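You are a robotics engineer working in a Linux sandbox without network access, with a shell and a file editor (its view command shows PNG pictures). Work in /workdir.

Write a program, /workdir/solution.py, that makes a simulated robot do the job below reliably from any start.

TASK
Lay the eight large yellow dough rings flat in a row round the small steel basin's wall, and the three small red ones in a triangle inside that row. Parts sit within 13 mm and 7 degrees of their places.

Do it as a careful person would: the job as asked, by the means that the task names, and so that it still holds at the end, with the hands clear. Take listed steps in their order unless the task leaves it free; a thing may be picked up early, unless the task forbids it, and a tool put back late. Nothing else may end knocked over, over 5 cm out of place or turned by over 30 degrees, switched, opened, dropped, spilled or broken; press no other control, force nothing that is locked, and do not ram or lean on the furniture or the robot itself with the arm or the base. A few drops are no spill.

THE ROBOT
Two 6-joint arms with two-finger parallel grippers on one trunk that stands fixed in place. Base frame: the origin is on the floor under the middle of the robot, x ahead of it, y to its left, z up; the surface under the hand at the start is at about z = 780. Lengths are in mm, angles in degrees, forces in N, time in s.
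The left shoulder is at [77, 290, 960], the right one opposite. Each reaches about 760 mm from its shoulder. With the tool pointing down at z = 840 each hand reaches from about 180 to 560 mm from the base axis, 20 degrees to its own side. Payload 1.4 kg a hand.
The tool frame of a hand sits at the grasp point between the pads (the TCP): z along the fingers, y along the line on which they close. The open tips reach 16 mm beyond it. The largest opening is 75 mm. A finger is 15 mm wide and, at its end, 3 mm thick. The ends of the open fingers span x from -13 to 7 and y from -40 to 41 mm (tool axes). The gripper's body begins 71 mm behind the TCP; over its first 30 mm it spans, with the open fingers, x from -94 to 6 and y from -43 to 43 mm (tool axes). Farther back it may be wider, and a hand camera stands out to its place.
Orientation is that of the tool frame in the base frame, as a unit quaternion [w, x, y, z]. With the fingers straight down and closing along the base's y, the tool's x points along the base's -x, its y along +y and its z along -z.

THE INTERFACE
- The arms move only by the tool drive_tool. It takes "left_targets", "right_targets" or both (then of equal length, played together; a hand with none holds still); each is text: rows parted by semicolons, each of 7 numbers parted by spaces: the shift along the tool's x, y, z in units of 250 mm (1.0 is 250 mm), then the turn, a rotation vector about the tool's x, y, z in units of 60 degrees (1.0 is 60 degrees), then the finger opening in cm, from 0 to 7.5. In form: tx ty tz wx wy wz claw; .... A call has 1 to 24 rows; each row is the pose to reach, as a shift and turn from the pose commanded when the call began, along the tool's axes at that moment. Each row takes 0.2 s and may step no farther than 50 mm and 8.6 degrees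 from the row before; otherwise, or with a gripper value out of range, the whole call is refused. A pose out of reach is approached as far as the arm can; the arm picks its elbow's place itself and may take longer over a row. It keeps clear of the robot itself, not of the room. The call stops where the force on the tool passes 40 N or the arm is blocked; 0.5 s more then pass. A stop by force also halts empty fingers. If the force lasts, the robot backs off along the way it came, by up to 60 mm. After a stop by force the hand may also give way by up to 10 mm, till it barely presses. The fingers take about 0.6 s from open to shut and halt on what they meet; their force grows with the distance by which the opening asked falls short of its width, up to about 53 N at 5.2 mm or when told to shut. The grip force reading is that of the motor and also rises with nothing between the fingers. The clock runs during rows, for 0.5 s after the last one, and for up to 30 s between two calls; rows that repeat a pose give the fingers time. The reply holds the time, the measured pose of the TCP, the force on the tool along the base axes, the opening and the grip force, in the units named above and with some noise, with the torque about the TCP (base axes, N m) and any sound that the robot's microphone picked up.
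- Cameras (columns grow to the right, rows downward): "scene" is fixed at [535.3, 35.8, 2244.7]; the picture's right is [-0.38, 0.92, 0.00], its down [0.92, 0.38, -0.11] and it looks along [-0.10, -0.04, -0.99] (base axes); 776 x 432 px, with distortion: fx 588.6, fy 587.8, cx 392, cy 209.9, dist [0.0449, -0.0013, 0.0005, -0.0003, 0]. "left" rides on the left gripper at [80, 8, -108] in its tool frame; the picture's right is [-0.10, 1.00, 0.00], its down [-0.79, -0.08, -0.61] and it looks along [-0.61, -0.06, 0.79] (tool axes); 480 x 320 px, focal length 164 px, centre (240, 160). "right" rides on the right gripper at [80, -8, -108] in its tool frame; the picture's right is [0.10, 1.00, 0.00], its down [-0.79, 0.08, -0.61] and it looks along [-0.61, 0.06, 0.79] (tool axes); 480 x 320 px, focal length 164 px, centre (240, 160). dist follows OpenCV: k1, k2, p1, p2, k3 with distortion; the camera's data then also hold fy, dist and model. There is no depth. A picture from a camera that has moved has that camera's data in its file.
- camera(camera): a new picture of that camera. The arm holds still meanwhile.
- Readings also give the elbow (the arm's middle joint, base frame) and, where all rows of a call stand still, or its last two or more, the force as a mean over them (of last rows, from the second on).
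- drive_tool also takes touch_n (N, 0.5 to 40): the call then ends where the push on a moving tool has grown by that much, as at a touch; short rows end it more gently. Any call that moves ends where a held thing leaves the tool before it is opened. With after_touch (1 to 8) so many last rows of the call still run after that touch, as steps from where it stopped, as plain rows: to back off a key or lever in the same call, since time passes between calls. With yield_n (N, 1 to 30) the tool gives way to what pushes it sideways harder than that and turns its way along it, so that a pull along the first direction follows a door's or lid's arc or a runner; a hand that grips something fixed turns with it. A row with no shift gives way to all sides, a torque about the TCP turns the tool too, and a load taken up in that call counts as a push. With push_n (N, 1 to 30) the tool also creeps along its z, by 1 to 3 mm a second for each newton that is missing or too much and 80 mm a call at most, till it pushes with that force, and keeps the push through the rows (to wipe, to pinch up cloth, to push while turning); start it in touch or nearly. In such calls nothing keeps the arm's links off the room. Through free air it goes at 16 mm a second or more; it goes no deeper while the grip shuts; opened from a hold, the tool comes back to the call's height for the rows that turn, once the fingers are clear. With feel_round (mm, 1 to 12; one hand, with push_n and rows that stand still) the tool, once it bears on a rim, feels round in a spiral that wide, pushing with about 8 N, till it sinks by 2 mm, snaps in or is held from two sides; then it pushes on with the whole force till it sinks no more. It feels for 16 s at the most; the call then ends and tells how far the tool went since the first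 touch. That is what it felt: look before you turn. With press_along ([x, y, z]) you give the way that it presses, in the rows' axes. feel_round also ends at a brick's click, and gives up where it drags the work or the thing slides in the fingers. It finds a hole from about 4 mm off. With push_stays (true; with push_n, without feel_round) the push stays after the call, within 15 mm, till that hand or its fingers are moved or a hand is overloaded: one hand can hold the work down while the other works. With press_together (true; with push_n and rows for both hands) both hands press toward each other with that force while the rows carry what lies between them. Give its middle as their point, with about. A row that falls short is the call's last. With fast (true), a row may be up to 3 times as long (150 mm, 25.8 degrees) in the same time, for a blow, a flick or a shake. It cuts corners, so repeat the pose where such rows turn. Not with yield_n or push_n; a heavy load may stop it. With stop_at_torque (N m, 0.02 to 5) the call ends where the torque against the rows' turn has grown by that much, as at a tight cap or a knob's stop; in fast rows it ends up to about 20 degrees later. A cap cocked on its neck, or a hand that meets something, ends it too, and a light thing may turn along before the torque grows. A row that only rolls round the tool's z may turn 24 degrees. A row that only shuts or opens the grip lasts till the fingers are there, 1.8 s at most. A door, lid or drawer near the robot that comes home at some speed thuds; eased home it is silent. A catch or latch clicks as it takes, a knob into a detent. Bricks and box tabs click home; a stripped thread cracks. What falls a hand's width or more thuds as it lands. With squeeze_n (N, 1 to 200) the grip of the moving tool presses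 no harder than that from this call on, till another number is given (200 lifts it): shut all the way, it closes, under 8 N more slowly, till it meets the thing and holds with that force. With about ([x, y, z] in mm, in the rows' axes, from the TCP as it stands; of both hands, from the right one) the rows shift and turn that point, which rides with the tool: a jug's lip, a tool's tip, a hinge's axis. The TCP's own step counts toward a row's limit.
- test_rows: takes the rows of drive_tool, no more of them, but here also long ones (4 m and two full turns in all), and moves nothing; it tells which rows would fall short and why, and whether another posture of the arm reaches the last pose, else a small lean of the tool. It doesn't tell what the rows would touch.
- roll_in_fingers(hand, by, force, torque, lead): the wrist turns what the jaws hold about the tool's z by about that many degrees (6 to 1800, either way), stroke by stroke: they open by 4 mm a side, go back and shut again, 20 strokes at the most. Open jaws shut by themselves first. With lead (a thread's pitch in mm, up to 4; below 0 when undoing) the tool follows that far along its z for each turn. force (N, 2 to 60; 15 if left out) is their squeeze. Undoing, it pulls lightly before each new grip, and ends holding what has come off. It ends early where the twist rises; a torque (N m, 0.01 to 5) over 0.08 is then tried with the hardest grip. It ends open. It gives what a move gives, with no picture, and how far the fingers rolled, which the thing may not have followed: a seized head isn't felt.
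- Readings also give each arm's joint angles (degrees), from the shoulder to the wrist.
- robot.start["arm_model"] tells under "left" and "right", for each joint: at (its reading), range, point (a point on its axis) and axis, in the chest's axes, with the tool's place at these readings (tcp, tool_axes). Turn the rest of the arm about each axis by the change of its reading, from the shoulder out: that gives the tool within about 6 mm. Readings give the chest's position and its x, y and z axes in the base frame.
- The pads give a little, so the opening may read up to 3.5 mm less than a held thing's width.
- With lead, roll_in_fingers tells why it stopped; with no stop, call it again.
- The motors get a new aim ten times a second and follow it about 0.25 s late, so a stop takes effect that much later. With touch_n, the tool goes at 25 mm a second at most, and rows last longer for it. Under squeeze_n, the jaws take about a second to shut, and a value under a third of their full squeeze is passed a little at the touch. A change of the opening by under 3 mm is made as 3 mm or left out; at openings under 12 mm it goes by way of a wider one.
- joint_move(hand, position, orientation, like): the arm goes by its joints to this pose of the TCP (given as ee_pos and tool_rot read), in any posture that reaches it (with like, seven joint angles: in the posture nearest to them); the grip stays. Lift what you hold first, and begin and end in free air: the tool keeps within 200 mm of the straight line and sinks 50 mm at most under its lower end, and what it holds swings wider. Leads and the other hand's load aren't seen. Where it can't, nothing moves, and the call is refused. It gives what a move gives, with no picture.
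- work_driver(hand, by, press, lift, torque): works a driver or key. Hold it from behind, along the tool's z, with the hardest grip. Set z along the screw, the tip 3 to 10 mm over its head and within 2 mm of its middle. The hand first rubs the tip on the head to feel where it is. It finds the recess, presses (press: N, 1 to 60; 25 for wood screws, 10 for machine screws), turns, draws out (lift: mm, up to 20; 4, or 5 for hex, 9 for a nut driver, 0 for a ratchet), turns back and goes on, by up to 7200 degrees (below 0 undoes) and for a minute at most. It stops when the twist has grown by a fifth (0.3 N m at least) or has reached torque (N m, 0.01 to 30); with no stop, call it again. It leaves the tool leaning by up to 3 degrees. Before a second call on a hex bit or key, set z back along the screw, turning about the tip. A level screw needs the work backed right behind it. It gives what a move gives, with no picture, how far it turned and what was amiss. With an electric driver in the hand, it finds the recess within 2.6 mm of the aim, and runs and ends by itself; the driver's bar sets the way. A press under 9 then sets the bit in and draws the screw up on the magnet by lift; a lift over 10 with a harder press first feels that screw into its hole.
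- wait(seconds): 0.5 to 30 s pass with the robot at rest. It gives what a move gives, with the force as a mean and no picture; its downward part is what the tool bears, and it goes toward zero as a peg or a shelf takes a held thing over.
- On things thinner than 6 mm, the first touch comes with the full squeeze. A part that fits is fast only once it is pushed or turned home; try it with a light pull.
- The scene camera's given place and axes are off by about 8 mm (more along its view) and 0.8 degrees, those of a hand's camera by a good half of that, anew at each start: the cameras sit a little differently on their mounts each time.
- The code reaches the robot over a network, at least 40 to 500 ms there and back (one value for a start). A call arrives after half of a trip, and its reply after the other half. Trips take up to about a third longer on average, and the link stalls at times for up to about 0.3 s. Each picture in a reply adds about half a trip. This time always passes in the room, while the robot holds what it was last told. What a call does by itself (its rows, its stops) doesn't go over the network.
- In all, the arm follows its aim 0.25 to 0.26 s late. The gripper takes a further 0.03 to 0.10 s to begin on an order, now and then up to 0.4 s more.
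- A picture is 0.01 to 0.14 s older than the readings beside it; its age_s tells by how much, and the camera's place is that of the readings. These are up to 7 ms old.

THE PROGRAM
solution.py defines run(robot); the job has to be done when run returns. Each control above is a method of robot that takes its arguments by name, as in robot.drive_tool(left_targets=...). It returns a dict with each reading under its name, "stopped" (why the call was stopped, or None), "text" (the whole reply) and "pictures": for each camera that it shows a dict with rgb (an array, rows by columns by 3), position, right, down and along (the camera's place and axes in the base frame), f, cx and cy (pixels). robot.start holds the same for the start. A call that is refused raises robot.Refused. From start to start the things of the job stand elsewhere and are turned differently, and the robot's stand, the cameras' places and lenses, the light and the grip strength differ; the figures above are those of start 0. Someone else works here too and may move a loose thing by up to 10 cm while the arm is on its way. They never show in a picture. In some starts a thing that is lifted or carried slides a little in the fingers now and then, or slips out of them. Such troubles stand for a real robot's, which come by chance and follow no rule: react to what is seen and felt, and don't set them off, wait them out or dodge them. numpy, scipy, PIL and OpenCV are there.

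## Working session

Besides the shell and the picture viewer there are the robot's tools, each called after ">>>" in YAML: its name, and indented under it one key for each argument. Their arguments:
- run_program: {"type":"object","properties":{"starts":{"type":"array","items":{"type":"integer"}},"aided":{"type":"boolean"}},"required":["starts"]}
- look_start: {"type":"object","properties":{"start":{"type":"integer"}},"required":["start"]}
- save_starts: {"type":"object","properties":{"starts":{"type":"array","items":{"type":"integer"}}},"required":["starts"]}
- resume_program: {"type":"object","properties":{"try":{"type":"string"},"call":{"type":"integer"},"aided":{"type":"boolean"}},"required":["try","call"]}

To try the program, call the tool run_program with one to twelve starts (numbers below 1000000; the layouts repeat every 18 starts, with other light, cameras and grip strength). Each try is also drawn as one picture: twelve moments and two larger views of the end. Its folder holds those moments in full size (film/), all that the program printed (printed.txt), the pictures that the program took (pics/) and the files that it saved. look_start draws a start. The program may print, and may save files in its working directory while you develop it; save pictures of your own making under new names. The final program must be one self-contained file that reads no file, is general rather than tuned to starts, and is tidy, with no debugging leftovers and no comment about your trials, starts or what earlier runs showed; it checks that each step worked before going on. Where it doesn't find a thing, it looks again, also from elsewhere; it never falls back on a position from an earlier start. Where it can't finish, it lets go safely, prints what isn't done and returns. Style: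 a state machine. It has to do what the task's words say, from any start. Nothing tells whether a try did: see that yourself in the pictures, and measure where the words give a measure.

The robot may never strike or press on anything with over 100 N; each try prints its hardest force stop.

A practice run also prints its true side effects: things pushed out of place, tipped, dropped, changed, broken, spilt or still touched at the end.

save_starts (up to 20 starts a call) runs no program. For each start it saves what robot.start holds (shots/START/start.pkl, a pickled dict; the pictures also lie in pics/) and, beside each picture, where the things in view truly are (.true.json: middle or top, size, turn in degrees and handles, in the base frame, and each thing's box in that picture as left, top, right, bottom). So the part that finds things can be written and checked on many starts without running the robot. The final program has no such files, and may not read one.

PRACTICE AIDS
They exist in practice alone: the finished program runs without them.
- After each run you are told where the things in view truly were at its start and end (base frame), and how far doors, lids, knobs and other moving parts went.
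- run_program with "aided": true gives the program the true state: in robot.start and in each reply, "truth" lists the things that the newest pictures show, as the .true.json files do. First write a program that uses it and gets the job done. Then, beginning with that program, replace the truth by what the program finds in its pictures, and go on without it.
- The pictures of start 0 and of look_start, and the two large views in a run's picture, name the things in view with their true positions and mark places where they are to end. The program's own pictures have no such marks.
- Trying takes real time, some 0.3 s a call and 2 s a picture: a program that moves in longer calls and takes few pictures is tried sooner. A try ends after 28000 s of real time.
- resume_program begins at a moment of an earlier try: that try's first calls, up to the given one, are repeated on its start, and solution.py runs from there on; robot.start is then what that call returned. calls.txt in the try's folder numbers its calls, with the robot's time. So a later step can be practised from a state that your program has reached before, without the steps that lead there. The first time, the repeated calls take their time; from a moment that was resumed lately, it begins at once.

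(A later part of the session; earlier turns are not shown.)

```bash
cd /workdir/dev; cat p3*.py
```

```text
# ---------------------------------------------------------------------------- the table

def opened(mask, size):
    """A mask without its parts that are narrower than so many cells."""
    return ndimage.binary_opening(mask, np.ones((size, size)))


def cells_of(mask):
    return np.argwhere(mask)[:, ::-1].astype(np.int32)


class Table:
    """What a scene picture shows: the basin, the boards, the rings and any other things."""

    def __init__(self, view, basin):
        self.basin = basin                    # the middle of its rim
        self.phase = dict.fromkeys(COUNT, 0.0)            # how the row and the triangle are turned
        grid = self.grid = Grid(*WORKSPACE)
        yellowness, redness, light = (np.nan_to_num(grid.resample(view, image, BOARD_Z))
                                      for image in (view.yellowness, view.redness, view.rgb[..., 1]))
        cloth = (yellowness > view.cloth - 0.13) & (abs(redness) < 0.1)
        redness -= np.median(redness[cloth])
        cloth &= (redness > -0.03) | (light > 0.8 * np.median(light[cloth]))
        top = np.zeros(cloth.shape, np.uint8)
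        cv2.fillConvexPoly(top, cv2.convexHull(cells_of(opened(cloth, 7))), 1)
        self.top = top == 1
        covered = self.top & ~cloth & (apart(grid.xy, basin[:2]) > RIM_RADIUS + 10) & (redness < 0.3)

        wood = opened(covered & (redness > 0.04) & (yellowness < view.cloth - 0.1), 4)
        grain = ndimage.gaussian_gradient_magnitude(light, 1) / (light + 1)
        labels, count = ndimage.label(wood)
        boards = np.zeros(wood.shape, np.uint8)
        for label in range(1, count + 1):
            part = labels == label
            box = cv2.minAreaRect(cells_of(part))
            plain = np.median(grain[part]) < 0.032
            if plain and min(box[1]) * grid.CELL > 60 and part.sum() > 0.45 * np.prod(box[1]):
                cv2.fillConvexPoly(boards, np.int32(np.round(16 * cv2.boxPoints(box))), 1, shift=4)
        outside, inside = (ndimage.distance_transform_edt(boards == value) for value in (0, 1))
        self.off_board = ndimage.gaussian_filter((outside - inside) * grid.CELL, 1.5)
        others = opened(covered & (self.off_board > 8), 15) | (light == 0)      # or what is out of sight
        self.others = ndimage.binary_dilation(others, iterations=12)

        self.rings = []
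        view.allow_for_glare(basin)
        for ring in find_rings(view, grid, self.resting, (30, 30, 1.5), 6.0):
            if self.lacks(ring.kind):
                self.rings.append(self.resting(ring.kind, ring.centre))

    def inherit(self, earlier):
        """Take over what was known of the rings that have not moved, or that this picture misses."""
        for old in earlier.rings:
            ring = self.ring_at(old.kind, old.centre, 18)
            if ring:
                ring.tries, ring.failed = max(ring.tries, old.tries), old.failed
                if apart(ring.centre, old.centre) < 8:
                    ring.examined, ring.faulty = old.examined, old.faulty
                if ring.examined:
                    ring.centre[2], ring.normal = old.centre[2], old.normal
            elif self.lacks(old.kind):
                self.rings.append(replace(old, guessed=True))
        for kind, phase in earlier.phase.items():
            centres = [ring.centre for ring in self.rings if ring.kind == kind and self.holds(ring.centre)]
            self.phase[kind] = max([phase] + [bearing(centre - self.basin) for centre in centres], key=lambda turned:
                                   sum(apart(self.places(kind, turned), c).min() < TOLERANCE for c in centres))

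    def take_in(self, seen):
        """Bring the rings on the boards up to date with those that a hand camera has seen."""
        for ring in seen:
            if self.holds(ring.centre):       # the steel mirrors rings that aren't there
                continue
            known = self.ring_at(ring.kind, ring.centre, 12)
            if known:
                known.centre = at_height(ring.centre, known.centre[2])
            else:
                self.rings.append(self.resting(ring.kind, ring.centre))

    def ring_at(self, kind, point, within):
        return next((ring for ring in self.rings if ring.kind == kind and apart(ring.centre, point) < within), None)

    def lacks(self, kind):
        return sum(ring.kind == kind for ring in self.rings) < COUNT[kind]

    def holds(self, point):
        """Whether a point lies over the basin."""
        return apart(point, self.basin) < RIM_RADIUS

    def resting(self, kind, point):
        """A ring as it would lie at a point: flat, or leaning on a board's edge."""
        point = at_height(point, TABLE_Z + TUBE)
        beyond = self.grid.look_up(self.off_board, point)
        if self.holds(point):
            return Ring(kind, at_height(point, FLOOR_Z + TUBE))
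        if beyond < 0:
            return Ring(kind, at_height(point, BOARD_Z + TUBE))
        if beyond > RADIUS[kind] + 2:
            return Ring(kind, point)
        around = spokes(UP, 12)
        away = unit(self.grid.look_up(self.off_board, point + 8 * around) @ around)
        lean = np.arctan2(BOARD_Z - TABLE_Z, RADIUS[kind] + beyond)
        return Ring(kind, point + UP * RADIUS[kind] * np.sin(lean), UP * np.cos(lean) + away * np.sin(lean))

    def seat(self, ring, normal):
        """Set how a ring leans, and with that how high its middle lies."""
        by_edge = abs(self.grid.look_up(self.off_board, ring.centre)) < ring.width / 2 + 4
        propped = by_edge or self.gaps(ring.kind, ring.centre, ring).min() < 0
        if angle_between(normal, UP) < FLAT[ring.kind] or not propped:
            ring.normal, base = UP, self.height(ring.centre + 8 * spokes(UP, 4)).max()
        else:
            ring.normal, base = normal, self.height(ring.centre + ring.radius * unit(at_height(normal, 0)))
        ring.centre = at_height(ring.centre, base + TUBE + ring.radius * norm(ring.normal[:2]))
        ring.examined = True

    def height(self, points):
        """Of the floor, board or cloth under points."""
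        outside = np.where(self.grid.look_up(self.off_board, points) < 3, BOARD_Z, TABLE_Z)
        return np.where(self.holds(points), FLOOR_Z, outside)

    def wall_distance(self, points):
        """From points to the basin's wall, taken in a section through its middle."""
        foot, top = np.array([FLOOR_RADIUS + RIM_TUBE, FLOOR_Z]), np.array([RIM_RADIUS, RIM_Z])
        offset = np.stack([apart(points, self.basin), points[..., 2]], -1) - foot
        part = np.clip(offset @ (top - foot) / np.sum((top - foot) ** 2), 0, 1)
        return norm(offset - part[..., None] * (top - foot)) - RIM_TUBE

    def hides(self, eyes, points):
        """Whether the basin's wall or the robot's mounting plate stands between cameras and points."""
        rays = (eyes - points) / (eyes - points)[..., 2:]
        at_rim, at_plate = (points + rays * (z - points[..., 2:]) for z in (RIM_Z, PLATE[2]))
        return (self.holds(at_rim) != self.holds(points)) | (at_plate[..., 0] < PLATE[0])

    def places(self, kind, phase=None):
        """Where the rings of a kind belong."""
        angles = (self.phase[kind] if phase is None else phase) + 360 * np.arange(COUNT[kind]) / COUNT[kind]
        return at_height(self.basin, FLOOR_Z + TUBE) + PATTERN[kind] * heading(angles)

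    def is_placed(self, ring):
        return not ring.faulty and apart(self.places(ring.kind), ring.centre).min() < TOLERANCE

    def is_doubtful(self, ring):
        """Whether a ring should lie in its place, but is unseen, or may rest on the wall or on another."""
        wall, *others = self.gaps(ring.kind, ring.centre, ring)
        return self.is_placed(ring) and not ring.examined and (ring.guessed or min(wall + 3, *others, 1) < 0.5)

    def shows(self, point):
        """Whether the middle of the basin or of a ring is at a point."""
        return any(apart(point, middle) < 6 for middle in [self.basin] + [ring.centre for ring in self.rings])

    def free_places(self, kind):
        """The places that still want a ring, the farthest from the robot first."""
        placed = [ring for ring in self.rings if ring.kind == kind and self.is_placed(ring)]
        free = [place for place in self.places(kind) if all(apart(place, ring.centre) > TOLERANCE for ring in placed)]
        return sorted(free, key=lambda place: -norm(place[:2]))

    def gaps(self, kind, points, but=None):
        """For a ring at each point: its gap to the basin's wall (first) and to each other ring."""
        outer = RADIUS[kind] + TUBE
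        wall = np.where(self.holds(points), FLOOR_RADIUS - outer - apart(points, self.basin), 50.0)
        return np.array([wall] + [apart(points, ring.centre) - outer - ring.radius - TUBE
                                  for ring in self.rings if ring is not but])

    def roomiest(self, kind, place, but=None):
        """The point near a place that leaves a ring room all round, and its least gap."""
        steps = np.arange(-6, 6.1, 0.5)
        shifts = corners((steps, steps, [0]))
        shifts = shifts[norm(shifts) <= 6]
        gaps = self.gaps(kind, place + shifts, but)
        best = np.argmin(excess(1 - gaps[0], 1) + excess(3 - gaps[1:], 1).sum(0) + excess(norm(shifts), 2))
        return place + shifts[best], gaps[:, best].min()

    def lets_slide(self, shift):
        """Whether the basin can slide by a shift without meeting anything or leaving the table's top."""
        if not self.grid.look_up(self.top, self.basin + shift + FLOOR_RADIUS * spokes(UP, 36)).all():
            return False
        rim = self.basin + (RIM_RADIUS + RIM_TUBE) * spokes(UP, 72)
        swept = rim[(rim - self.basin) @ shift > 0] + np.multiply.outer(np.linspace(0.1, 1, 10), shift)[:, None]
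        swept = swept[apart(swept, self.basin) > RIM_RADIUS + 6]
        return not (np.any(self.grid.look_up(self.off_board, swept) < 0) or self.grid.look_up(self.others, swept).any()
                    or any(np.any(apart(swept, ring.centre) < ring.width / 2 + 3) for ring in self.rings))

    def spare_spots(self, kind, but=None):
        """Points on the bare boards and in the basin where a ring can be laid aside."""
        cells = self.grid.xy[::12, ::12][self.off_board[::12, ::12] < -RADIUS[kind] - 8]
        spots = [at_height(cell, BOARD_Z + TUBE) for cell in cells]
        spots += [at_height(self.basin, FLOOR_Z + TUBE) + shift
                  for shift in np.vstack([np.zeros(3), 30 * spokes(UP, 6), 60 * spokes(UP, 12)])]
        return [spot for spot in spots if self.gaps(kind, spot, but).min() > 8]


# ---------------------------------------------------------------------------- planning

REACH = 570.0                                 # from an arm's base; beyond it the hand leans too far to see well
DETOUR_COST = 6.0                             # of laying a ring down on the way
CLOSING, SLANT, _ = corners((np.arange(0, 360, 6), np.arange(-45, 46, 5), [0])).T
POSTURES = about(2, CLOSING) @ about(1, SLANT) @ DOWNWARD     # all with the fingertips level


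@dataclass
class Grips:
    """Ways for a hand to hold a ring across its width; each field has one entry for each way."""
    rotation: np.ndarray
    position: np.ndarray
    normal: np.ndarray                        # the ring's normal in the tool frame
    cost: np.ndarray

    def __getitem__(self, index):
        return Grips(*(values[index] for values in vars(self).values()))

    def best(self, count):
        order = np.argsort(self.cost)[:count]
        return self[order[np.isfinite(self.cost[order])]]


def approach_opening(table, ring):
    return ring.width + (8 if table.holds(ring.centre) else 16)


def find_grips(arm, table, ring, picking, but, pinch_x=PINCH_X):
    """The ways to take a ring where it lies, or to lay one there; but is the ring that moves."""
    rotation = turn(unit(np.cross(UP, ring.normal)) * np.radians(ring.tilt)) @ POSTURES
    opening = approach_opening(table, ring) if picking else GRIP[ring.kind] + 3

    # The fingers go as far past the middle of the strand as the surface under them lets them.
    ends = np.vstack([fingertips(opening), fingertips(GRIP[ring.kind])]) - (pinch_x, 0, TIP_Z)
    ends = ring.centre + ends @ rotation.swapaxes(1, 2)
    surface = np.maximum(table.height(ends), ring.centre[2] - TUBE if ring.tilt < 10 else TABLE_Z)
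    depth = np.minimum((ends[..., 2] - surface).min(1) / np.maximum(-rotation[:, 2, 2], 0.1), 6.0)
    position = ring.centre - rotation[:, :, 0] * pinch_x - rotation[:, :, 2] * (TIP_Z - depth)[:, None]

    normal = ring.normal @ rotation
    eye = position + rotation @ arm.mount
    grazing = angle_between(unit(eye - ring.centre), UP)
    cost = excess(angle_between(-rotation[:, :, 2], UP), 30) + excess(grazing - 54, 5)
    if picking:
        cost += excess(abs(SLANT), 35) + excess(4 - depth, 2)
        cost += excess(angle_between(normal, unit(arm.mount - FINGERTIP)) - 45, 14)
        cost += 10 * table.hides(eye[:, None] + 15 * UP, ring.centre + ring.radius * spokes(ring.normal, 8)).mean(1)
        cost += sum(4 * (angle_between(rotation[:, :, 0], side) < 25) for side in ring.failed)
    cost[(depth < (0.5 if picking else -3)) | (grazing > 72)] = np.inf
    above = position + (TRAVEL_Z + TUBE - ring.centre[2]) * UP
    cost += np.maximum(arm.strain(position, rotation), arm.strain(above, rotation))
    grips = Grips(rotation, position, normal, cost).best(600)

    hand = np.vstack([finger(opening, -1).reshape(-1, 3), finger(opening, 1).reshape(-1, 3),
                      lattice(BODY), lattice(CAMERA), corners(WRIST)])
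    points = grips.position[:, None] + hand @ grips.rotation.swapaxes(1, 2)
    tips, upper = points[:, hand[:, 2] > -10], points[:, hand[:, 2] < -10]
    clear = (upper[..., 2] - table.height(upper)).min(1)
    if apart(ring.centre, table.basin) < RIM_RADIUS + 150:
        bulk = points[:, hand[:, 2] < -60]    # this stays above the rim
        over_rim = np.maximum(bulk[..., 2] - RIM_Z - 5, apart(bulk, table.basin) - RIM_RADIUS - 20)
        clear = np.min([clear, table.wall_distance(points).min(1), over_rim.min(1)], 0)
    for other in table.rings:
        if other is not but and apart(other.centre, ring.centre) < 100:
            clear = np.minimum(clear, other.distance(tips).min(1))
    over_others = table.grid.look_up(table.others, points[:, ::4]).sum(1)
    grips.cost += np.where(clear > 0, excess(7 - clear, 2.5), np.inf) + np.sqrt(4 * over_others)
    return grips.best(300)


def pair_up(picks, drops):
    """The cheapest pick for any of the drops, and that cost; a ring keeps its slant in the fingers."""
    if not len(picks.cost) or not len(drops.cost):
        return None, np.inf
    slant = np.degrees(np.arccos(np.clip(picks.normal @ drops.normal.T, -1, 1)))
    cost = picks.cost[:, None] + drops.cost + np.where(slant < 42, excess(slant, 12), np.inf)
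    best = np.argmin(cost.min(1))
    return picks[best], cost[best].min()


@dataclass
class Transfer:
    """A ring's way to a place."""
    arm: Arm
    ring: Ring
    place: np.ndarray
    grip: Grips
    cost: float


def cheapest(transfers):
    best = min(transfers, key=lambda transfer: transfer.cost, default=None)
    return best if best and np.isfinite(best.cost) else None


def plan_transfer(arms, table, rings, place):
    """The best transfer of one of these rings to a place, or to a spot on the way there; or None.

    With place None, the ring is only to be laid aside.
    """
    kind, moved = rings[0].kind, rings[0] if len(rings) == 1 else None
    picks = {(arm, ring): find_grips(arm, table, ring, True, ring) for arm in arms for ring in rings}

    def grips_at(point, picking):
        return {arm: find_grips(arm, table, Ring(kind, point), picking, moved) for arm in arms}

    def transfers_to(point, drops, extra):
        for (arm, ring), ways in picks.items():
            grip, cost = pair_up(ways, drops[arm])
            yield Transfer(arm, ring, point, grip, cost + extra + 2 * ring.tries * (moved is None))

    options = []
    if place is not None:
        drops = grips_at(place, False)
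        options = list(transfers_to(place, drops, 0.0))
        if cheapest(options) and cheapest(options).cost < DETOUR_COST + 1:
            return cheapest(options)
    spots = [spot for spot in table.spare_spots(kind, moved) if all(apart(spot, r.centre) > 20 for r in rings)]
    spots = [spot for spot in spots if place is not None or not table.holds(spot)]
    shared = sorted(spots, key=lambda spot: max(apart(spot, arm.kinematics.base) for arm in arms))[:6]
    for spot in shared + sorted(spots, key=lambda spot: apart(spot, rings[0].centre))[:3]:
        onward = 0.0
        if place is not None:
            onward = min(pair_up(ways, drops[arm])[1] for arm, ways in grips_at(spot, True).items())
        options += transfers_to(spot, grips_at(spot, False), onward + DETOUR_COST)
    return cheapest(options)


def plan_drop(arm, table, place):
    """The tool's axes for laying the held ring flat at a place, or None."""
    drops = find_grips(arm, table, Ring(arm.held.kind, place), False, None, arm.held.centre[0])
    drops.cost += excess(angle_between(drops.normal, arm.held.normal), 12)
    return next(iter(drops.best(1).rotation), None)


def farthest(arms, points):
    """How far the remotest of some points is from the nearer arm."""
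    return np.min([apart(points, arm.kinematics.base + arm.shift) for arm in arms], 0).max(-1)


def plan_pull(arms, table):
    """The shift that best brings the basin's far places within easy reach, or None."""
    shifts = (np.arange(20, 151, 10)[:, None, None] * heading(np.arange(110, 251, 5))).reshape(-1, 3)
    places = table.places("yellow")
    reach = farthest(arms, places + shifts[:, None])
    order = np.argsort(excess(reach - REACH + 25, 10) + excess(norm(shifts), 45))
    gains = shifts[order][reach[order] < farthest(arms, places) - 15]
    return next(filter(table.lets_slide, gains), None)


def plan_slide(arms, table, shift):
    """An arm, the tool's axes and the TCP's stroke that slide the basin by the near side of its wall."""
    way, pulling = unit(shift), shift[0] < 0
    clear, touching = (82.0, 112.0) if pulling else (-154.0, -122.0)
    stroke = at_height(table.basin, RIM_Z + 3) + np.outer([clear, touching + norm(shift)], way)
    slants = np.arange(10, 36, 5)
    rotations = about(2, bearing(-way if pulling else way)) @ about(1, -slants) @ DOWNWARD
    costs = np.array([excess(abs(slants - 18), 10) + sum(arm.strain(point, rotations) for point in (*stroke, *stroke + 40 * UP))
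                      for arm in arms])
    side, slant = np.unravel_index(np.argmin(costs), costs.shape)
    return (arms[side], rotations[slant], stroke) if np.isfinite(costs.min()) else None


def viewpoint(arm, table, point, roll, distance=270.0):
    """A pose from which the hand camera sees a point just beyond the fingers, or None."""
    pitch, yaw, turned = corners((np.arange(-40, 21, 5), np.arange(-30, 31, 10), roll + np.arange(-60, 61, 20))).T
    rotation = posture(bearing(point - arm.kinematics.base), pitch, yaw, turned)
    sight = arm.mount + distance * arm.mount_axes @ unit(np.array([0, -0.27, 1]))
    position = point - rotation @ sight
    slant = angle_between(rotation @ (arm.mount - sight), UP)
    cost = arm.strain(position, rotation) + excess(slant, 20) + excess(abs(turned - roll), 25) + excess(abs(yaw), 25)
    lowest = position[:, 2] + (rotation[:, 2] @ fingertips(75.0).T).min(1)
    cost[lowest < TRAVEL_Z] = np.inf
    if table:
        hand = position[:, None] + np.vstack([corners(BODY), corners(CAMERA)]) @ rotation.swapaxes(1, 2)
        cost += table.grid.look_up(table.others, hand).sum(1)
    best = np.argmin(cost)
    return (position[best], rotation[best]) if np.isfinite(cost[best]) else None
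```

```bash
cd /workdir/dev; cat p4*.py
```

```text
# ---------------------------------------------------------------------------- the job

State = Enum("State", "SURVEY CALIBRATE SEARCH DECIDE SLIDE APPROACH GRASP CARRY LAY INSPECT RECOVER FINISH DONE")
MOST_VISITS = {State.SURVEY: 90, State.CALIBRATE: 5, State.CARRY: 80, State.RECOVER: 20}
MOST_TRIES = 8                                # for each ring
MOST_SLIDES = 6                               # of the basin
STAGES = (26.0, 13.0)                         # on its way down, the hand stops to look at these heights
RELEASE = 4.0                                 # the fingers open so much wider than a ring


def match(seen, known):
    """Pair the things that a hand camera shows with known ones, allowing for a common shift."""
    pairs = [(a, b) for a in seen for b in known if a.kind == b.kind and apart(a.centre, b.centre) < 90]
    if not pairs:
        return []
    shifts = np.array([b.centre - a.centre for a, b in pairs])
    agree = apart(shifts[:, None], shifts) < 15
    best = np.argmax(agree.sum(1) - norm(shifts) / 40)
    return [pair for pair, fits in zip(pairs, agree[best]) if fits]


class Job:
    """The state machine: each state is a method that returns the next state."""

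    def __init__(self, robot):
        self.robot = robot
        self.arms = []
        self.arms += [Arm(robot, side, self.arms) for side in ("left", "right")]
        self.table = None
        self.transfer = None                  # the one under way
        self.rotation = self.target = None    # how and where its ring is to be set down
        self.tried_places = []
        self.searched = set()
        self.stroke = None                    # how the basin is to be slid
        self.slides = 0
        self.basin_home = None                # where the basin stood before it was drawn nearer
        self.firmer = 0.0                     # by so much the fingers close farther once rings have slipped
        self.calibrated = False

    def run(self):
        state, visits = State.SURVEY, Counter()
        while state is not State.DONE:
            visits[state] += 1
            if visits[state] > MOST_VISITS.get(state, np.inf):
                state = State.FINISH
            dbg("==", state.name)  #DBG
            try:
                state = getattr(self, state.name.lower())()
            except (Stopped, self.robot.Refused) as reason:
                print(f"{state.name.lower()} was cut short: {reason}")
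                state = State.RECOVER

    # Finding things

    def survey(self):
        """With both arms out of the way, see what lies where."""
        for arm in self.arms:
            arm.park()
            arm.refit()
        for _ in range(3):
            view = View(self.robot.camera(camera="scene")["pictures"]["scene"])
            rim = find_basin(view, Grid(*WORKSPACE), (30, 30, 1.5))
            if rim:
                break
        else:
            rim = next(filter(None, (find_basin(*picture, (30, 30, 5), 3.0) for picture in self.sweep())), None)
        if not rim:
            print("The basin is nowhere to be seen.")
            self.table = None
            return State.FINISH
        table = Table(view, at_height(rim.centre, RIM_Z))
        if self.table:
            table.inherit(self.table)
        self.table = table
        dbg_table(table)  #DBG
        if not self.calibrated:               # it holds only if none of its landmarks was moved meanwhile
            self.calibrated = all(arm.landmarks and all(table.shows(place) for *_, place in arm.landmarks)
                                  for arm in self.arms)
        return State.DECIDE if self.calibrated else State.CALIBRATE

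    def sweep(self):
        """Hand camera pictures of all the table within reach, each with a grid for its middle."""
        for arm in self.arms:
            inward = -np.sign(arm.kinematics.base[1])
            for azimuth, radius in ((35, 380), (30, 560), (0, 540), (0, 350), (-25, 380)):
                point = at_height(arm.kinematics.base + radius * heading(inward * azimuth), TABLE_Z)
                pose = viewpoint(arm, self.table, point, 0.0)
                if pose:
                    arm.travel(*pose)
                    yield arm.look(), Grid(point - 200, point + 200)
            arm.park()

    def search(self):
        """Look with the hand cameras for rings that the scene camera doesn't show."""
        table = self.table
        for view, grid in self.sweep():
            for ring in find_rings(view, grid, table.resting, (30, 30, 8), 30.0):
                near = any(other.kind == ring.kind and apart(other.centre, ring.centre) < 15 for other in table.rings)
                if table.lacks(ring.kind) and not near:
                    table.seat(ring, ring.normal)
                    table.rings.append(replace(ring, sightings=[]))
            if not any(map(table.lacks, COUNT)):
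                break
        return State.SURVEY

    def calibrate(self):
        """Learn how each arm's readings and camera sit in the scene camera's frame."""
        table = self.table
        for arm in self.arms:
            arm.forget()
            own = [ring.centre for ring in table.rings if ring.centre[1] * arm.kinematics.base[1] > 0]
            middle = np.mean(own, 0) if own else at_height(arm.kinematics.base + (380, 0, 0), BOARD_Z)
            between = (middle + table.basin) / 2
            aims = [(table.basin, 0), (middle, -60), (middle, 60), (between, 0), (table.basin, 60), (table.basin, -60)]
            for count, (point, roll) in enumerate(aims + [(between, -50), (between, 50)]):
                pose = viewpoint(arm, table, point, roll)
                if not pose or (count >= len(aims) and arm.knows_fingertips()):
                    continue
                if arm.opening < 75.0:
                    arm.open(75.0)
                arm.travel(*pose)
                view = arm.look()
                if not arm.knows_fingertips():
                    arm.sight_fingertips(view)
                    arm.fit_mount()
                self.take_bearings(arm, view, point)
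            arm.park()
        return State.SURVEY

    def take_bearings(self, arm, view, point, least=1):
        """Refit an arm's frame to all that its view shows round a point; tells whether that was enough."""
        table, grid = self.table, Grid(point - 230, point + 230)
        seen = [*find_rings(view, grid, table.resting, (30, 30, 30), 15.0), find_basin(view, grid, (30, 30, 30), 5.0)]
        pairs = match(list(filter(None, seen)), table.rings + [Ring("steel", table.basin)])
        if len(pairs) >= least:
            for thing, known in pairs:
                arm.note(view, thing, known.centre)
                if thing.kind == "steel" and thing.quality > 0.55:
                    arm.note_level(view, thing, known.centre)
            arm.refit()
        dbg(arm.side, "seen", len(seen) - 1, "rim", seen[-1] and seen[-1].centre, "pairs", len(pairs), "tips", [len(r) for r in arm.tip_rays.values()], "mount", arm.mount - arm.given_mount, "offsets", arm.offsets, arm.shift)  #DBG
        return len(pairs) >= least

    def look(self, arm):
        """A hand camera's picture, and the basin's rim if it is seen near its known place."""
        view, basin = arm.look(), self.table.basin
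        rim = apart(view.position, basin) < 260 and locate_basin(view, basin, (6, 6, 3))
        if not rim or apart(rim.centre, basin) > 18:
            return view, None
        view.allow_for_glare(rim.centre)
        return view, rim

    # Choosing

    def decide(self):
        """Choose the next transfer: the yellow row first, and rings astray in the basin before others."""
        table = self.table
        if any(map(table.is_doubtful, table.rings)):
            return State.INSPECT
        for kind in COUNT:
            places = table.free_places(kind)
            if places and farthest(self.arms, np.array(places)) > REACH and self.may_slide(plan_pull(self.arms, table)):
                return State.SLIDE
            loose = [ring for ring in table.rings
                     if ring.kind == kind and not table.is_placed(ring) and ring.tries < MOST_TRIES]
            strays = [ring for ring in loose if table.holds(ring.centre)]
            outside = [ring for ring in loose if ring not in strays]
            choices = [([ring], place) for ring in strays for place in places + [None]]
            choices += [(outside, place) for place in places if outside]
            for rings, place in choices:
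                if place is None or table.roomiest(kind, place, rings[0])[1] > -3:
                    self.transfer = plan_transfer(self.arms, table, rings, place)
                    if self.transfer:
                        dbg_transfer(self.transfer, place)  #DBG
                        return State.APPROACH
            if places and table.lacks(kind) and kind not in self.searched:
                self.searched.add(kind)
                return State.SEARCH
            if places and loose and self.make_room(kind, places[0]):
                return State.DECIDE
        if self.basin_home is not None and apart(table.basin, self.basin_home) > 42:
            back = self.basin_home - table.basin
            if self.may_slide(next(filter(table.lets_slide, np.outer([1.0, 0.85, 0.7], back)), None)):
                return State.SLIDE
        return State.FINISH

    def may_slide(self, shift):
        """Plan the stroke for a shift of the basin; tells whether there is one."""
        self.stroke = shift is not None and self.slides < MOST_SLIDES and plan_slide(self.arms, self.table, shift)
        dbg("  slide", shift, self.stroke and self.stroke[0].side)  #DBG
        return bool(self.stroke)

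    def make_room(self, kind, place):
        """Mark the placed ring that crowds a place most for laying anew; tells whether there is one."""
        gaps = self.table.gaps(kind, place)[1:]
        crowding = [(gap, ring) for gap, ring in zip(gaps, self.table.rings)
                    if gap < 0 and self.table.is_placed(ring) and ring.tries < MOST_TRIES]
        if crowding:
            ring = min(crowding, key=lambda entry: entry[0])[1]
            ring.faulty = ring.examined = True
        return bool(crowding)

    def slide(self):
        """With open fingers, draw the basin nearer by the inside of its wall or push it back by the outside."""
        (arm, rotation, (start, end)), basin = self.stroke, self.table.basin
        self.slides += 1
        if self.basin_home is None:
            self.basin_home = basin
        arm.open(60.0)
        arm.hover(basin + 80 * unit(start - basin), rotation)
        view, rim = self.look(arm)
        dbg("  rim", rim and rim.centre - basin)  #DBG
        if rim:
            arm.anchor(view, rim, basin)
            arm.hover(start, rotation)
            arm.lower(start, rotation)
            arm.follow([arm.solve(point, rotation) for point in (end, end + 10 * unit(start - end))], 6.0)
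            arm.rise()
        return State.SURVEY

    # Picking up

    def approach(self):
        """Hover over the ring and see how it lies; plan anew where that is not as was thought."""
        arm, ring = self.transfer.arm, self.transfer.ring
        ring.tries += 1
        arm.open(approach_opening(self.table, ring))
        for attempt in range(4):
            grip, normal, height = self.transfer.grip, ring.normal, ring.centre[2]
            arm.hover(grip.position, grip.rotation)
            view, _ = self.look(arm)
            seen = locate_ring(view, ring, 15.0, (10, 10, 5), 25.0)
            dbg_seen("hover", arm, ring, seen)  #DBG
            if not seen:
                if attempt == 0 and self.take_bearings(arm, view, ring.centre, 2):
                    continue
                if ring.guessed:
                    self.table.rings.remove(ring)
                self.note_failure()
                break
            self.table.seat(ring, seen.normal)
            arm.note(view, seen, ring.centre)
            arm.anchor(view, seen, ring.centre)
            ring.sightings = [(view, ring.centre)] + seen.sightings[1:]
            if angle_between(normal, ring.normal) < 6 and abs(height - ring.centre[2]) < 2:
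                return State.GRASP
            place = self.transfer.place
            self.transfer = plan_transfer([arm], self.table, [ring], place)
            if not self.transfer:             # a pose that no hand could take is more likely seen amiss
                ring.examined = plan_transfer(self.arms, self.table, [ring], place) is not None
                break
            dbg_transfer(self.transfer, None)  #DBG
        return State.SURVEY

    def note_failure(self):
        """Make the next try at this ring measure it anew and come from another side."""
        ring = self.transfer.ring
        ring.failed.append(self.transfer.grip.rotation[:, 0])
        ring.examined = ring.faulty
        ring.sightings = []

    def grasp(self):
        """Lower the fingers on both sides of the ring, close them lightly and lift it."""
        arm, ring, grip = self.transfer.arm, self.transfer.ring, self.transfer.grip
        if self.straddle():
            arm.take(ring.in_tool(grip.position, grip.rotation), GRIP[ring.kind] - self.firmer)
            self.table.rings.remove(ring)
            self.tried_places = []
            arm.refit()
            arm.rise()
            if arm.check_held(self.look(arm)[0]):
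                return State.CARRY
            self.table.rings.append(ring)
            self.firmer = min(self.firmer + 0.4, 1.2)
            arm.lower(grip.position + STAGES[-1] * upward(grip.rotation), grip.rotation)      # in case it is held after all
        self.note_failure()
        arm.let_go(approach_opening(self.table, ring))
        return State.SURVEY

    def straddle(self):
        """Bring the open fingers down by sight; tells whether the ring now lies between them."""
        arm, ring, grip = self.transfer.arm, self.transfer.ring, self.transfer.grip
        sighted, miss = False, 0.0
        for count, height in enumerate(STAGES + STAGES[-1:]):
            if count == len(STAGES) and miss < 4:
                break
            arm.lower(grip.position + height * upward(grip.rotation), grip.rotation)
            view, _ = self.look(arm)
            seen = locate_ring(view, ring, 15.0, (6, 6, 3), 8.0)
            dbg_seen("low %d miss %s" % (height, (arm.pose()[0] - grip.position - height * upward(grip.rotation)) @ grip.rotation), arm, ring, seen)  #DBG
            if seen:
                arm.anchor(view, seen, ring.centre)
                sighted, miss = True, apart(seen.centre, ring.centre)
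        if not sighted:
            return False
        flat = ring.tilt < 10
        touched = arm.touch_down(grip.position, grip.rotation, 4.0 if flat else 1.0)
        dbg("  down", (arm.pose()[0] - grip.position) @ grip.rotation, touched, "bend %.0f" % arm.kinematics.margins(arm.joints)[ELBOW])  #DBG
        if arm.pose()[0][2] > grip.position[2] + 7:       # a finger stands on something
            return False
        if flat and touched:
            arm.note_touch(ring.centre[2] - TUBE)
        return True

    # Setting down

    def carry(self):
        """Bring the ring over its place."""
        arm, place = self.transfer.arm, self.transfer.place
        self.rotation = plan_drop(arm, self.table, place)
        if self.rotation is None:
            return self.divert()
        dbg_drop(arm, self.table, place, self.rotation)  #DBG
        arm.hover(arm.over(place, self.rotation, 0), self.rotation)
        return self.line_up() or State.LAY

    def line_up(self):
        """Look at the held ring, its place and its neighbours, and choose the very point.

        Returns None if all is well, else the state to go on with.
        """
        arm, place, table = self.transfer.arm, self.transfer.place, self.table
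        view, rim = self.look(arm)
        if not arm.check_held(view):
            return self.give_up_ring()
        if rim and table.holds(place):
            if rim.quality > 0.35:
                arm.note(view, rim, table.basin)
            arm.anchor(view, rim, table.basin)
        dbg("  rim", rim and rim.centre - table.basin, rim and "q %.2f" % rim.quality)  #DBG
        seen = find_rings(view, Grid(place - 100, place + 100), table.resting, (6, 6, 1.5), 5.0)
        dbg_neighbours(table, seen)  #DBG
        unmoved = [ring for ring in seen if table.holds(ring.centre) and table.ring_at(ring.kind, ring.centre, 5)]
        if table.holds(place) and not rim and len(unmoved) < 2:
            return self.divert()
        table.take_in(seen)
        self.target, gap = table.roomiest(arm.held.kind, place)
        dbg("  target", self.target - place, "gap %.1f" % gap)  #DBG
        return None if gap > -4 else self.divert()

    def give_up_ring(self):
        """The ring is neither seen nor felt: open the fingers low down, in case it is there after all."""
        arm = self.transfer.arm
        print(f"A {arm.held.kind} ring seems to have left the fingers.")
        self.firmer = min(self.firmer + 0.4, 1.2)
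        arm.lower(arm.over(self.transfer.place, self.rotation, STAGES[-1] + 3), self.rotation)
        arm.let_go(arm.held.width + RELEASE)
        return State.SURVEY

    def divert(self):
        """The place can't be used: head for a spare spot on a board instead."""
        transfer, table = self.transfer, self.table
        transfer.arm.rise()
        self.tried_places.append(transfer.place)
        spots = [spot for spot in table.spare_spots(transfer.ring.kind) if not table.holds(spot)
                 and all(apart(spot, tried) > 30 for tried in self.tried_places)]
        if not spots:
            self.put_back()
            return State.SURVEY
        transfer.place = min(spots, key=lambda spot: apart(spot, transfer.ring.centre))
        transfer.arm.refit()
        return State.CARRY

    def lay(self):
        """Lower the ring by sight, set it down and let go."""
        arm, rotation = self.transfer.arm, self.rotation
        for height in STAGES:
            arm.lower(arm.over(self.target, rotation, height), rotation)
            dbg("  low %d miss" % height, arm.pose()[0] - arm.over(self.target, rotation, height))  #DBG
            instead = self.line_up()
            if instead:
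                return instead
        touched = arm.touch_down(arm.over(self.target, rotation, 0), rotation, 3.0)
        dbg("  laid", arm.pose()[0] - arm.over(self.target, rotation, 0), touched, "bend %.0f" % arm.kinematics.margins(arm.joints)[ELBOW])  #DBG
        self.table.rings.append(Ring(arm.held.kind, self.target, tries=self.transfer.ring.tries))
        arm.let_go(arm.held.width + RELEASE)
        dbg_laid(self)  #DBG
        return State.SURVEY

    def put_back(self):
        """Set the held ring down where it was taken from."""
        arm, grip = self.transfer.arm, self.transfer.grip
        arm.refit()
        arm.hover(grip.position, grip.rotation)
        arm.touch_down(grip.position, grip.rotation, 0.0)
        arm.let_go(arm.held.width + RELEASE)

    # Checking

    def inspect(self):
        """See from several sides whether the rings that lie close to something lie flat."""
        table = self.table
        rings = list(filter(table.is_doubtful, table.rings))
        middle = np.mean([ring.centre for ring in rings], 0)
        arm = min(self.arms, key=lambda arm: apart(arm.kinematics.base, middle))
        views = []
        for pose in filter(None, (viewpoint(arm, table, middle, roll, 235.0) for roll in (-70, 0, 70))):
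            arm.travel(*pose)
            view, rim = self.look(arm)
            if rim:
                arm.anchor(view, rim, table.basin)
                views.append(view)
        for ring in rings:
            ring.examined = True
            seen = list(filter(None, (locate_ring(view, ring, 7.5, (5, 5, 3), 5.0) for view in views)))
            if ring.guessed and not seen:
                table.rings.remove(ring)
            if len(seen) > 1:
                normal = fit_outline(ring.kind, [one.sightings[0] for one in seen], UP, (5, 5, 3), 20.0)[1]
                dbg_inspect(table, ring, seen, normal)  #DBG
                if angle_between(normal, UP) > 6:
                    ring.faulty = True
                    table.seat(ring, normal)
        return State.SURVEY

    def recover(self):
        """After a stop: get clear, and lay aside any ring that is held."""
        for arm in self.arms:
            if arm.held:
                return self.divert()
            if not arm.parked:
                arm.rise()
        return State.SURVEY

    def finish(self):
        """Leave the hands empty and clear, and say what is not done."""
        for arm in self.arms:
            try:
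                if arm.held:
                    self.put_back()
                arm.park()
            except (Stopped, self.robot.Refused) as reason:
                print(f"The {arm.side} hand could not be brought clear: {reason}")
        missing = {kind: len(self.table.free_places(kind)) if self.table else count for kind, count in COUNT.items()}
        for kind, count in missing.items():
            if count:
                print(f"Not done: {count} of the {COUNT[kind]} {kind} rings are not flat in their places.")
        if not any(missing.values()):
            print("All rings lie in their places.")
        return State.DONE


def run(robot):
    Job(robot).run()
```

```bash
cd /workdir/dev; cat p5*.py; cat summ.py fails.py t_det.py t_det2.py
```

```text
# ---- development wrapper
import pickle, time, traceback
np.set_printoptions(precision=1, suppress=True, linewidth=200)
LIMIT = 2000
_L = {"log": [], "truth": {}, "clock": 0.0, "f": None, "t0": time.time()}

def dbg(*a):
    if _L["f"] is None: _L["f"] = open("dbg.txt", "w")
    if a and a[0] == "==": a = a + ("t=%.0f call=%d" % (_L["clock"], len(_L["log"])),)
    print(*a, file=_L["f"], flush=True)

def _true(kind, point):
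    """True ring nearest to a table-frame point; returns it with its centre in the table frame."""
    off = _L.get("off")
    c = [x for x in _L["truth"].get("last", []) if "dough ring" in x["name"] and kind in x["name"]]
    if off is None or not c: return None
    x = min(c, key=lambda x: apart(off(np.array(x["centre"])), point))
    return off(np.array(x["centre"])), x["tilt"]

def dbg_table(t):
    T = _L["truth"].get("last", [])
    s = ""
    b = [x for x in T if "small steel basin" in x["name"]]
    if b:
        b = np.array(b[0]["centre"]); d = at_height(t.basin - b, 0)
        B = np.array([x["centre"] for x in T if "dough ring" in x["name"]]); A = np.array([r.centre for r in t.rings])
        if "off" not in _L:
            D = apart(A[:, None], B + d); j = D.argmin(1); ok = D.min(1) < 25
            za, zb = A[ok, 0] + 1j * A[ok, 1], B[j[ok], 0] + 1j * B[j[ok], 1]
            k = np.linalg.lstsq(np.c_[zb, np.ones(len(zb))], za, rcond=None)[0]
            _L["off"] = lambda p: np.array([(k[0] * (p[0] + 1j * p[1]) + k[1]).real, (k[0] * (p[0] + 1j * p[1]) + k[1]).imag, p[2]])
            dbg("  scene scale %.4f turn %.2f" % (abs(k[0]), np.angle(k[0], deg=True)))
        s = "basin err %s TRUE " % (t.basin - _L["off"](b))[:2] + " ".join("r%.1f/a%.0f/z%.1f/t%.0f" % (apart(c, b), bearing(c - b), c[2], x["tilt"]) for x in T if "dough ring" in x["name"] for c in [np.array(x["centre"])] if apart(c, b) < 119)
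    if _L.get("laid") and "off" in _L:
        kind, target, R, b0 = _L.pop("laid"); x = _true(kind, target)
        if x: dbg("  LAYERR", kind, "basin" if apart(target, b0) < 119 else "board", (x[0] - target) @ R, "tilt %.0f" % x[1], "basin moved %.1f" % apart(b0, t.basin))
    dbg("  table", t.basin[:2], len(t.rings), "placed", sum(map(t.is_placed, t.rings)), "phase", {k: round(float(v)) for k, v in t.phase.items()}, s)
    dbg("   in basin", " ".join("r%.1f/a%.0f%s" % (apart(r.centre, t.basin), bearing(r.centre - t.basin), "F" * r.faulty) for r in t.rings if t.holds(r.centre)))

def dbg_transfer(t, place):
    a = t.arm; j = a.solve(t.grip.position, t.grip.rotation); w = (a.kinematics.gearing @ j + a.kinematics.zero)[3:]
    dbg("  transfer", a.side, t.ring.kind, t.ring.centre, "tilt %.0f" % t.ring.tilt, "->", t.place, "" if place is None or place is t.place else "RELAY", "cost %.1f" % t.cost, "slant %.0f" % np.degrees(np.arcsin(t.grip.normal[0])), "wrist", w, "tries", t.ring.tries)

def dbg_drop(arm, t, place, R):
    j = arm.solve(arm.over(place, R, 0), R); w = (arm.kinematics.gearing @ j + arm.kinematics.zero)[3:]
    dbg("  drop wrist", w, "closing vs radial %.0f" % ((bearing(R[:, 1]) - bearing(place - t.basin) + 90) % 180 - 90), "back vs inward %.0f" % angle_between(unit(at_height(R[:, 0], 0)), unit(at_height(place - t.basin, 0))), "ring tilt %.0f" % arm.held.carried(np.zeros(3), R).tilt, "clear wall %.1f rings %.1f" % _clear(arm, t, place, R))

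def _clear(arm, t, place, R):
    p = arm.over(place, R, 0); pts = p + np.vstack([finger(GRIP[arm.held.kind], s).reshape(-1, 3) for s in (-1, 1)]) @ R.T
    return t.wall_distance(pts).min(), min([r.distance(pts).min() for r in t.rings] + [99])

def dbg_seen(tag, arm, ring, seen):
    x = _true(ring.kind, ring.centre)
    dbg(" ", tag, "NONE" if seen is None else "d %s tilt %.0f dir %.0f q %.2f" % (seen.centre - ring.centre, seen.tilt, bearing(seen.normal), seen.quality), "guess tilt %.0f dir %.0f" % (ring.tilt, bearing(ring.normal)), "" if x is None else "true d %s tilt %.0f" % (x[0] - ring.centre, x[1]))

def dbg_held(arm, g, seen):
    p, R = arm.pose(); h = seen.in_tool(p, R) if seen else None
    x = _true(g.kind, g.carried(p, R).centre)
    dbg("  held", g.centre, np.degrees(np.arcsin(g.normal[:2])), "->", "NONE" if h is None else "d %s %s q %.2f" % (h.centre - g.centre, np.degrees(np.arcsin(h.normal[:2]) - np.arcsin(g.normal[:2])), seen.quality), "sq %.1f w %.1f" % (arm.squeeze, arm.width), "exp tilt %.0f" % g.carried(p, R).tilt, "" if x is None else "true d %s tilt %.0f" % ((x[0] - p) @ R - g.centre, x[1]))

def dbg_neighbours(t, seen):
    out = []
    for r in seen:
        x = _true(r.kind, r.centre); k = t.ring_at(r.kind, r.centre, 12)
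        out.append("%s%s q%.1f" % ("NEW" if k is None else "", r.centre - (x[0] if x else k.centre if k else 0), r.quality))
    if out: dbg("  near", *out)

def dbg_inspect(t, ring, seen, normal):
    x = _true(ring.kind, ring.centre)
    dbg("  inspect", ring.kind, "n", len(seen), "tilt %.1f" % angle_between(normal, UP), "single", np.array([s.tilt for s in seen]), "q", np.array([s.quality * 10 for s in seen]), "gaps", np.sort(t.gaps(ring.kind, ring.centre, ring))[:2], "" if x is None else "true tilt %.1f" % x[1])

def dbg_laid(job):
    _L["laid"] = (job.transfer.ring.kind, job.target.copy(), job.rotation, job.table.basin.copy())

class _Spy:
    def __init__(self, robot):
        self._r, self.start, self.Refused = robot, robot.start, robot.Refused
    def __getattr__(self, name):
        def call(**kw):
            r = getattr(self._r, name)(**kw)
            _L["clock"] = r.get("clock", _L["clock"])
            if r.get("truth"):
                T = r["truth"]; _L["truth"]["last"] = T.get("things", T) if isinstance(T, dict) else T
            _L["log"].append((name, kw, r))
            if _L["clock"] > LIMIT: raise KeyError("dev limit")
            if r.get("stopped"): dbg("  STOPPED", name, r["stopped"][:90])
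            return r
        return call

INJECT = True
class _Faulty(Job):
    """Practice only: injects faults."""
    def __init__(self, robot):
        super().__init__(robot)
        self.rng = np.random.default_rng(int(abs(sum(robot.start["left_ee_pos"]) * 1000 + sum(robot.start["right_ee_pos"]) * 77)))
        self.left = 3; self.last = None
        if self.rng.random() < 0.4:
            find, blind, rng = globals()["find_rings"], [], self.rng
            def hiding(view, *a):
                rings = find(view, *a)
                if view.lens.any():
                    if not blind: blind.append(rings[rng.integers(len(rings))].centre); dbg("INJECT blind", blind[0])
                    rings = [r for r in rings if apart(r.centre, blind[0]) > 15]
                return rings
            globals()["find_rings"] = hiding
    def wanted(self, p):
        n = sum(self.table.holds(r.centre) for r in self.table.rings)
        ok = self.left and self.last is not self.transfer.ring and self.table.holds(self.transfer.place) and n >= 2 and self.rng.random() < p
        if ok: self.left -= 1; self.last = self.transfer.ring
        return ok
    def carry(self):
        arm, place = self.transfer.arm, self.transfer.place
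        R = plan_drop(arm, self.table, place)
        if R is not None and self.wanted(0.22):
            part = self.rng.choice([self.rng.uniform(0.1, 0.95), self.rng.uniform(0.6, 1.0), 1.0])
            p0, R0 = arm.pose(); goal = arm.solve(at_height(arm.over(place, R, 0) + np.r_[self.rng.normal(0, 5, 2), 0], TRAVEL_Z + arm.overhang(R)), R)
            path = arm.kinematics.between(arm.joints, goal)
            arm.follow([path[min(int(np.arccos(1 - 2 * part) / np.pi * len(path)), len(path) - 1)]])
            o = arm.opening; arm.open(o + 6); arm.open(o)
            dbg("INJECT drop part %.2f" % part, arm.pose()[0], "r %.0f" % apart(arm.pose()[0], self.table.basin))
        return super().carry()
    def line_up(self):
        instead = super().line_up()
        if not instead and self.transfer.arm.pose()[0][2] < 822 and self.wanted(0.12):
            d = self.rng.uniform(7, 14) * heading(self.rng.uniform(0, 360)); self.target = self.target + d
            dbg("INJECT offset", d)
        return instead

def run(robot):
    try:
        _L["job"] = (_Faulty if INJECT else Job)(_Spy(robot)); _L["job"].run()
    except Exception:
        dbg(traceback.format_exc()); print(traceback.format_exc()[-300:])
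    finally:
        print("clock %.0f calls %d real %.0f" % (_L["clock"], len(_L["log"]), time.time() - _L["t0"]))
        pickle.dump((robot.start, _L["log"]), open("log.pkl", "wb"))
"""summ.py RUNPREFIX : measures and events of aided runs"""
import sys,glob,re,numpy as np
for d in sorted(glob.glob('/workdir/runs/%s*'%sys.argv[1])):
    L=open(d+'/dbg.txt').read().split('\n')
    tab=[l for l in L if l.startswith('  table')]
    t=re.findall(r'r([\d.]+)/a(-?\d+)/z([\d.]+)/t(\d+)',tab[-1]); t=np.array(t,float).reshape(-1,4)
    s=''
    for name,sel,n,R in (('Y',t[:,0]>50,8,75),('R',t[:,0]<=50,3,25.5)):
        z=t[sel,0]*np.exp(1j*np.radians(t[sel,1]))
        if len(z):
            ph=np.angle(np.sum(np.exp(1j*n*np.angle(z))))/n; P=R*np.exp(1j*(ph+2*np.pi*np.arange(n)/n))
            s+=' %s n%d max %.1f tilt %d'%(name,len(z),abs(z[:,None]-P).min(1).max(),t[sel,3].max())
    st=[l.split()[1] for l in L if l.startswith('==')]
    c={k:st.count(k) for k in ('CALIBRATE','APPROACH','GRASP','LAY','SLIDE','INSPECT','SEARCH','RECOVER')}
    le=[np.linalg.norm(np.array(re.search(r'\[(.*?)\]',l).group(1).split(),float)[:2]) for l in L if 'LAYERR' in l and ' basin [' in l]
    bm=[float(l.split()[-1]) for l in L if 'LAYERR' in l]
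    print(d.split('/')[-1],s,' '.join('%s%d'%(k[:3],v) for k,v in c.items() if v),'relay',sum('RELAY' in l for l in L),'layerr max %.1f'%max(le or [0]),'bmoved %.1f'%max(bm or [0]),'NONE',sum('NONE' in l for l in L))
"""fails.py RUNPREFIX : transfers that did not end in a plain lay"""
import sys,glob,re
for d in sorted(sum((glob.glob('/workdir/runs/%s*'%a) for a in sys.argv[1:]),[])):
    txt=open(d+'/dbg.txt').read()
    for part in txt.split('== DECIDE')[1:]:
        st=re.findall(r'== (\w+)',part)
        if st[:1]==['APPROACH'] and (st!=['APPROACH','GRASP','CARRY','LAY','SURVEY'] or '  laid' not in part):
            print('#####',d.split('/')[-1],st)
            for l in part.split('\n'):
                if not re.match(r'\s+(fingers|table|in basin|near|STOPPED.*(as was asked|left the tool))',l) and l.strip() and not l.startswith('=='): print(l[:165])
"""t_det.py part nparts step: scene detection against the truth"""
from rec import *
import json
def scenes(step):
    S=pickle.load(open('/tmp/scenes.pkl','rb'))[::step]
    for d in sorted(glob.glob('/workdir/shots/*')):
        if int(d.split('/')[-1])<18: continue
        st=pickle.load(open(d+'/start.pkl','rb')); T=json.load(open(d+'/pics/000_scene.true.json')); T=T.get('things',T) if isinstance(T,dict) else T
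        S.append(('shot'+d.split('/')[-1],0,st['pictures']['scene'],[(x['name'],np.array(x['centre']),x.get('tilt')) for x in T if 'centre' in x and ('dough ring' in x['name'] or 'small steel basin' in x['name'])]))
    return S
def offset(T,basin,rings):
    b=[c for n,c,t in T if 'basin' in n][0]; B=np.array([c for n,c,t in T if 'ring' in n]); d=at_height(basin-b,0)
    A=np.array([r.centre for r in rings]); D=apart(A[:,None],B+d); j=D.argmin(1); ok=D.min(1)<20
    za,zb=np.r_[A[ok,0]+1j*A[ok,1],complex(*basin[:2])],np.r_[B[j[ok],0]+1j*B[j[ok],1],complex(*b[:2])]
    k=np.linalg.lstsq(np.c_[zb,np.ones(len(zb))],za,rcond=None)[0]
    return lambda p: np.array([(k[0]*complex(*p[:2])+k[1]).real,(k[0]*complex(*p[:2])+k[1]).imag,p[2]])
if __name__=='__main__':
    part,n,step=map(int,sys.argv[1:4]); res=[]
    for run,i,pic,T in scenes(step)[part::n]:
        v=View(pic); rim=find_basin(v,Grid(*WORKSPACE),(30,30,1.5))
        if not rim or not any('basin' in x[0] for x in T): print(run,i,'no basin'); continue
        t=Table(v,at_height(rim.centre,RIM_Z)); allr=find_rings(v,t.grid,t.resting,(30,30,1.5),6.0); off=offset(T,t.basin,t.rings); used=set()
        for name,c,tilt in T:
            if 'ring' not in name: continue
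            kind='red' if 'red' in name else 'yellow'; p=off(c)
            r=min([r for r in allr if r.kind==kind],key=lambda r:apart(r.centre,p),default=None); e=apart(r.centre,p) if r else 99
            where='basin' if t.holds(p) else 'lean' if tilt>8 else 'cloth' if c[2]<790 else 'board'
            if e<10: used.add(id(r))
            res.append((run,i,kind,where,e,r.quality if e<10 else -1,c))
        for r in allr:
            if id(r) not in used: res.append((run,i,r.kind,'FALSE',0,r.quality,r.centre))
    pickle.dump(res,open('/tmp/det%d.pkl'%part,'wb'))
import pickle,numpy as np
np.set_printoptions(precision=2,suppress=True)
R=pickle.load(open('/tmp/det0.pkl','rb'))+pickle.load(open('/tmp/det1.pkl','rb'))
for kind in ('yellow','red'):
    for w in ('board','lean','cloth','basin','FALSE'):
        X=[r for r in R if r[2]==kind and r[3]==w]
        if not X: continue
        q=np.array([r[5] for r in X]); e=np.array([r[4] for r in X])
        print(kind,w,len(X),'missed',(q<0).sum(),'blob only',(q==0).sum(),'q pct',np.percentile(q[q>0],[0,5,50]) if (q>0).any() else '','err',np.percentile(e[q>=0],[50,95,100]),sorted({r[0][-8:] for r in X if r[5]<0 or w=='FALSE'})[:14])
```

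```bash
cd /workdir/dev; export OMP_NUM_THREADS=1; ls -la /tmp/scenes.pkl; (timeout 550 python t_det.py 0 2 3 & timeout 550 python t_det.py 1 2 3; wait; python t_det2.py) 2>&1 | tail -20
```

```text
-rw-r--r-- 1 agent agent 917562370 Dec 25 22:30 /tmp/scenes.pkl
yellow board 964 missed 6 blob only 0 q pct [0.53 0.68 0.87] err [0.49 1.19 2.84] ['shot291', 'shot507', 'shot543', 'shot615']
yellow lean 291 missed 3 blob only 0 q pct [0.5  0.68 0.78] err [0.78 1.81 3.3 ] ['shot471', 'shot543', 'shot615']
yellow cloth 14 missed 0 blob only 0 q pct [0.71 0.71 0.73] err [0.68 1.29 1.37] []
yellow basin 1323 missed 20 blob only 0 q pct [0.72 0.83 0.91] err [0.46 1.04 2.2 ] ['2_start1']
yellow FALSE 5 missed 0 blob only 3 q pct [0.51 0.51 0.51] err [0. 0. 0.] ['_start15', 'shot273', 'start250', 'start255']
red board 550 missed 2 blob only 0 q pct [0.53 0.73 0.86] err [0.49 1.27 2.71] ['2_start2']
red lean 244 missed 0 blob only 8 q pct [0.51 0.64 0.82] err [0.74 1.68 3.53] []
red cloth 43 missed 0 blob only 0 q pct [0.86 0.9  0.94] err [0.41 0.86 0.99] []
red basin 135 missed 0 blob only 0 q pct [0.77 0.85 0.96] err [0.45 0.68 0.74] []
red FALSE 97 missed 0 blob only 77 q pct [0.51 0.51 0.6 ] err [0. 0. 0.] ['2_start1', '2_start3', '2_start4', '3_start1', '3_start4', '_start13', 'shot327', 'shot363', 'shot381', 'shot399', 'shot435', 'shot525', 'start217', 'start218']
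```

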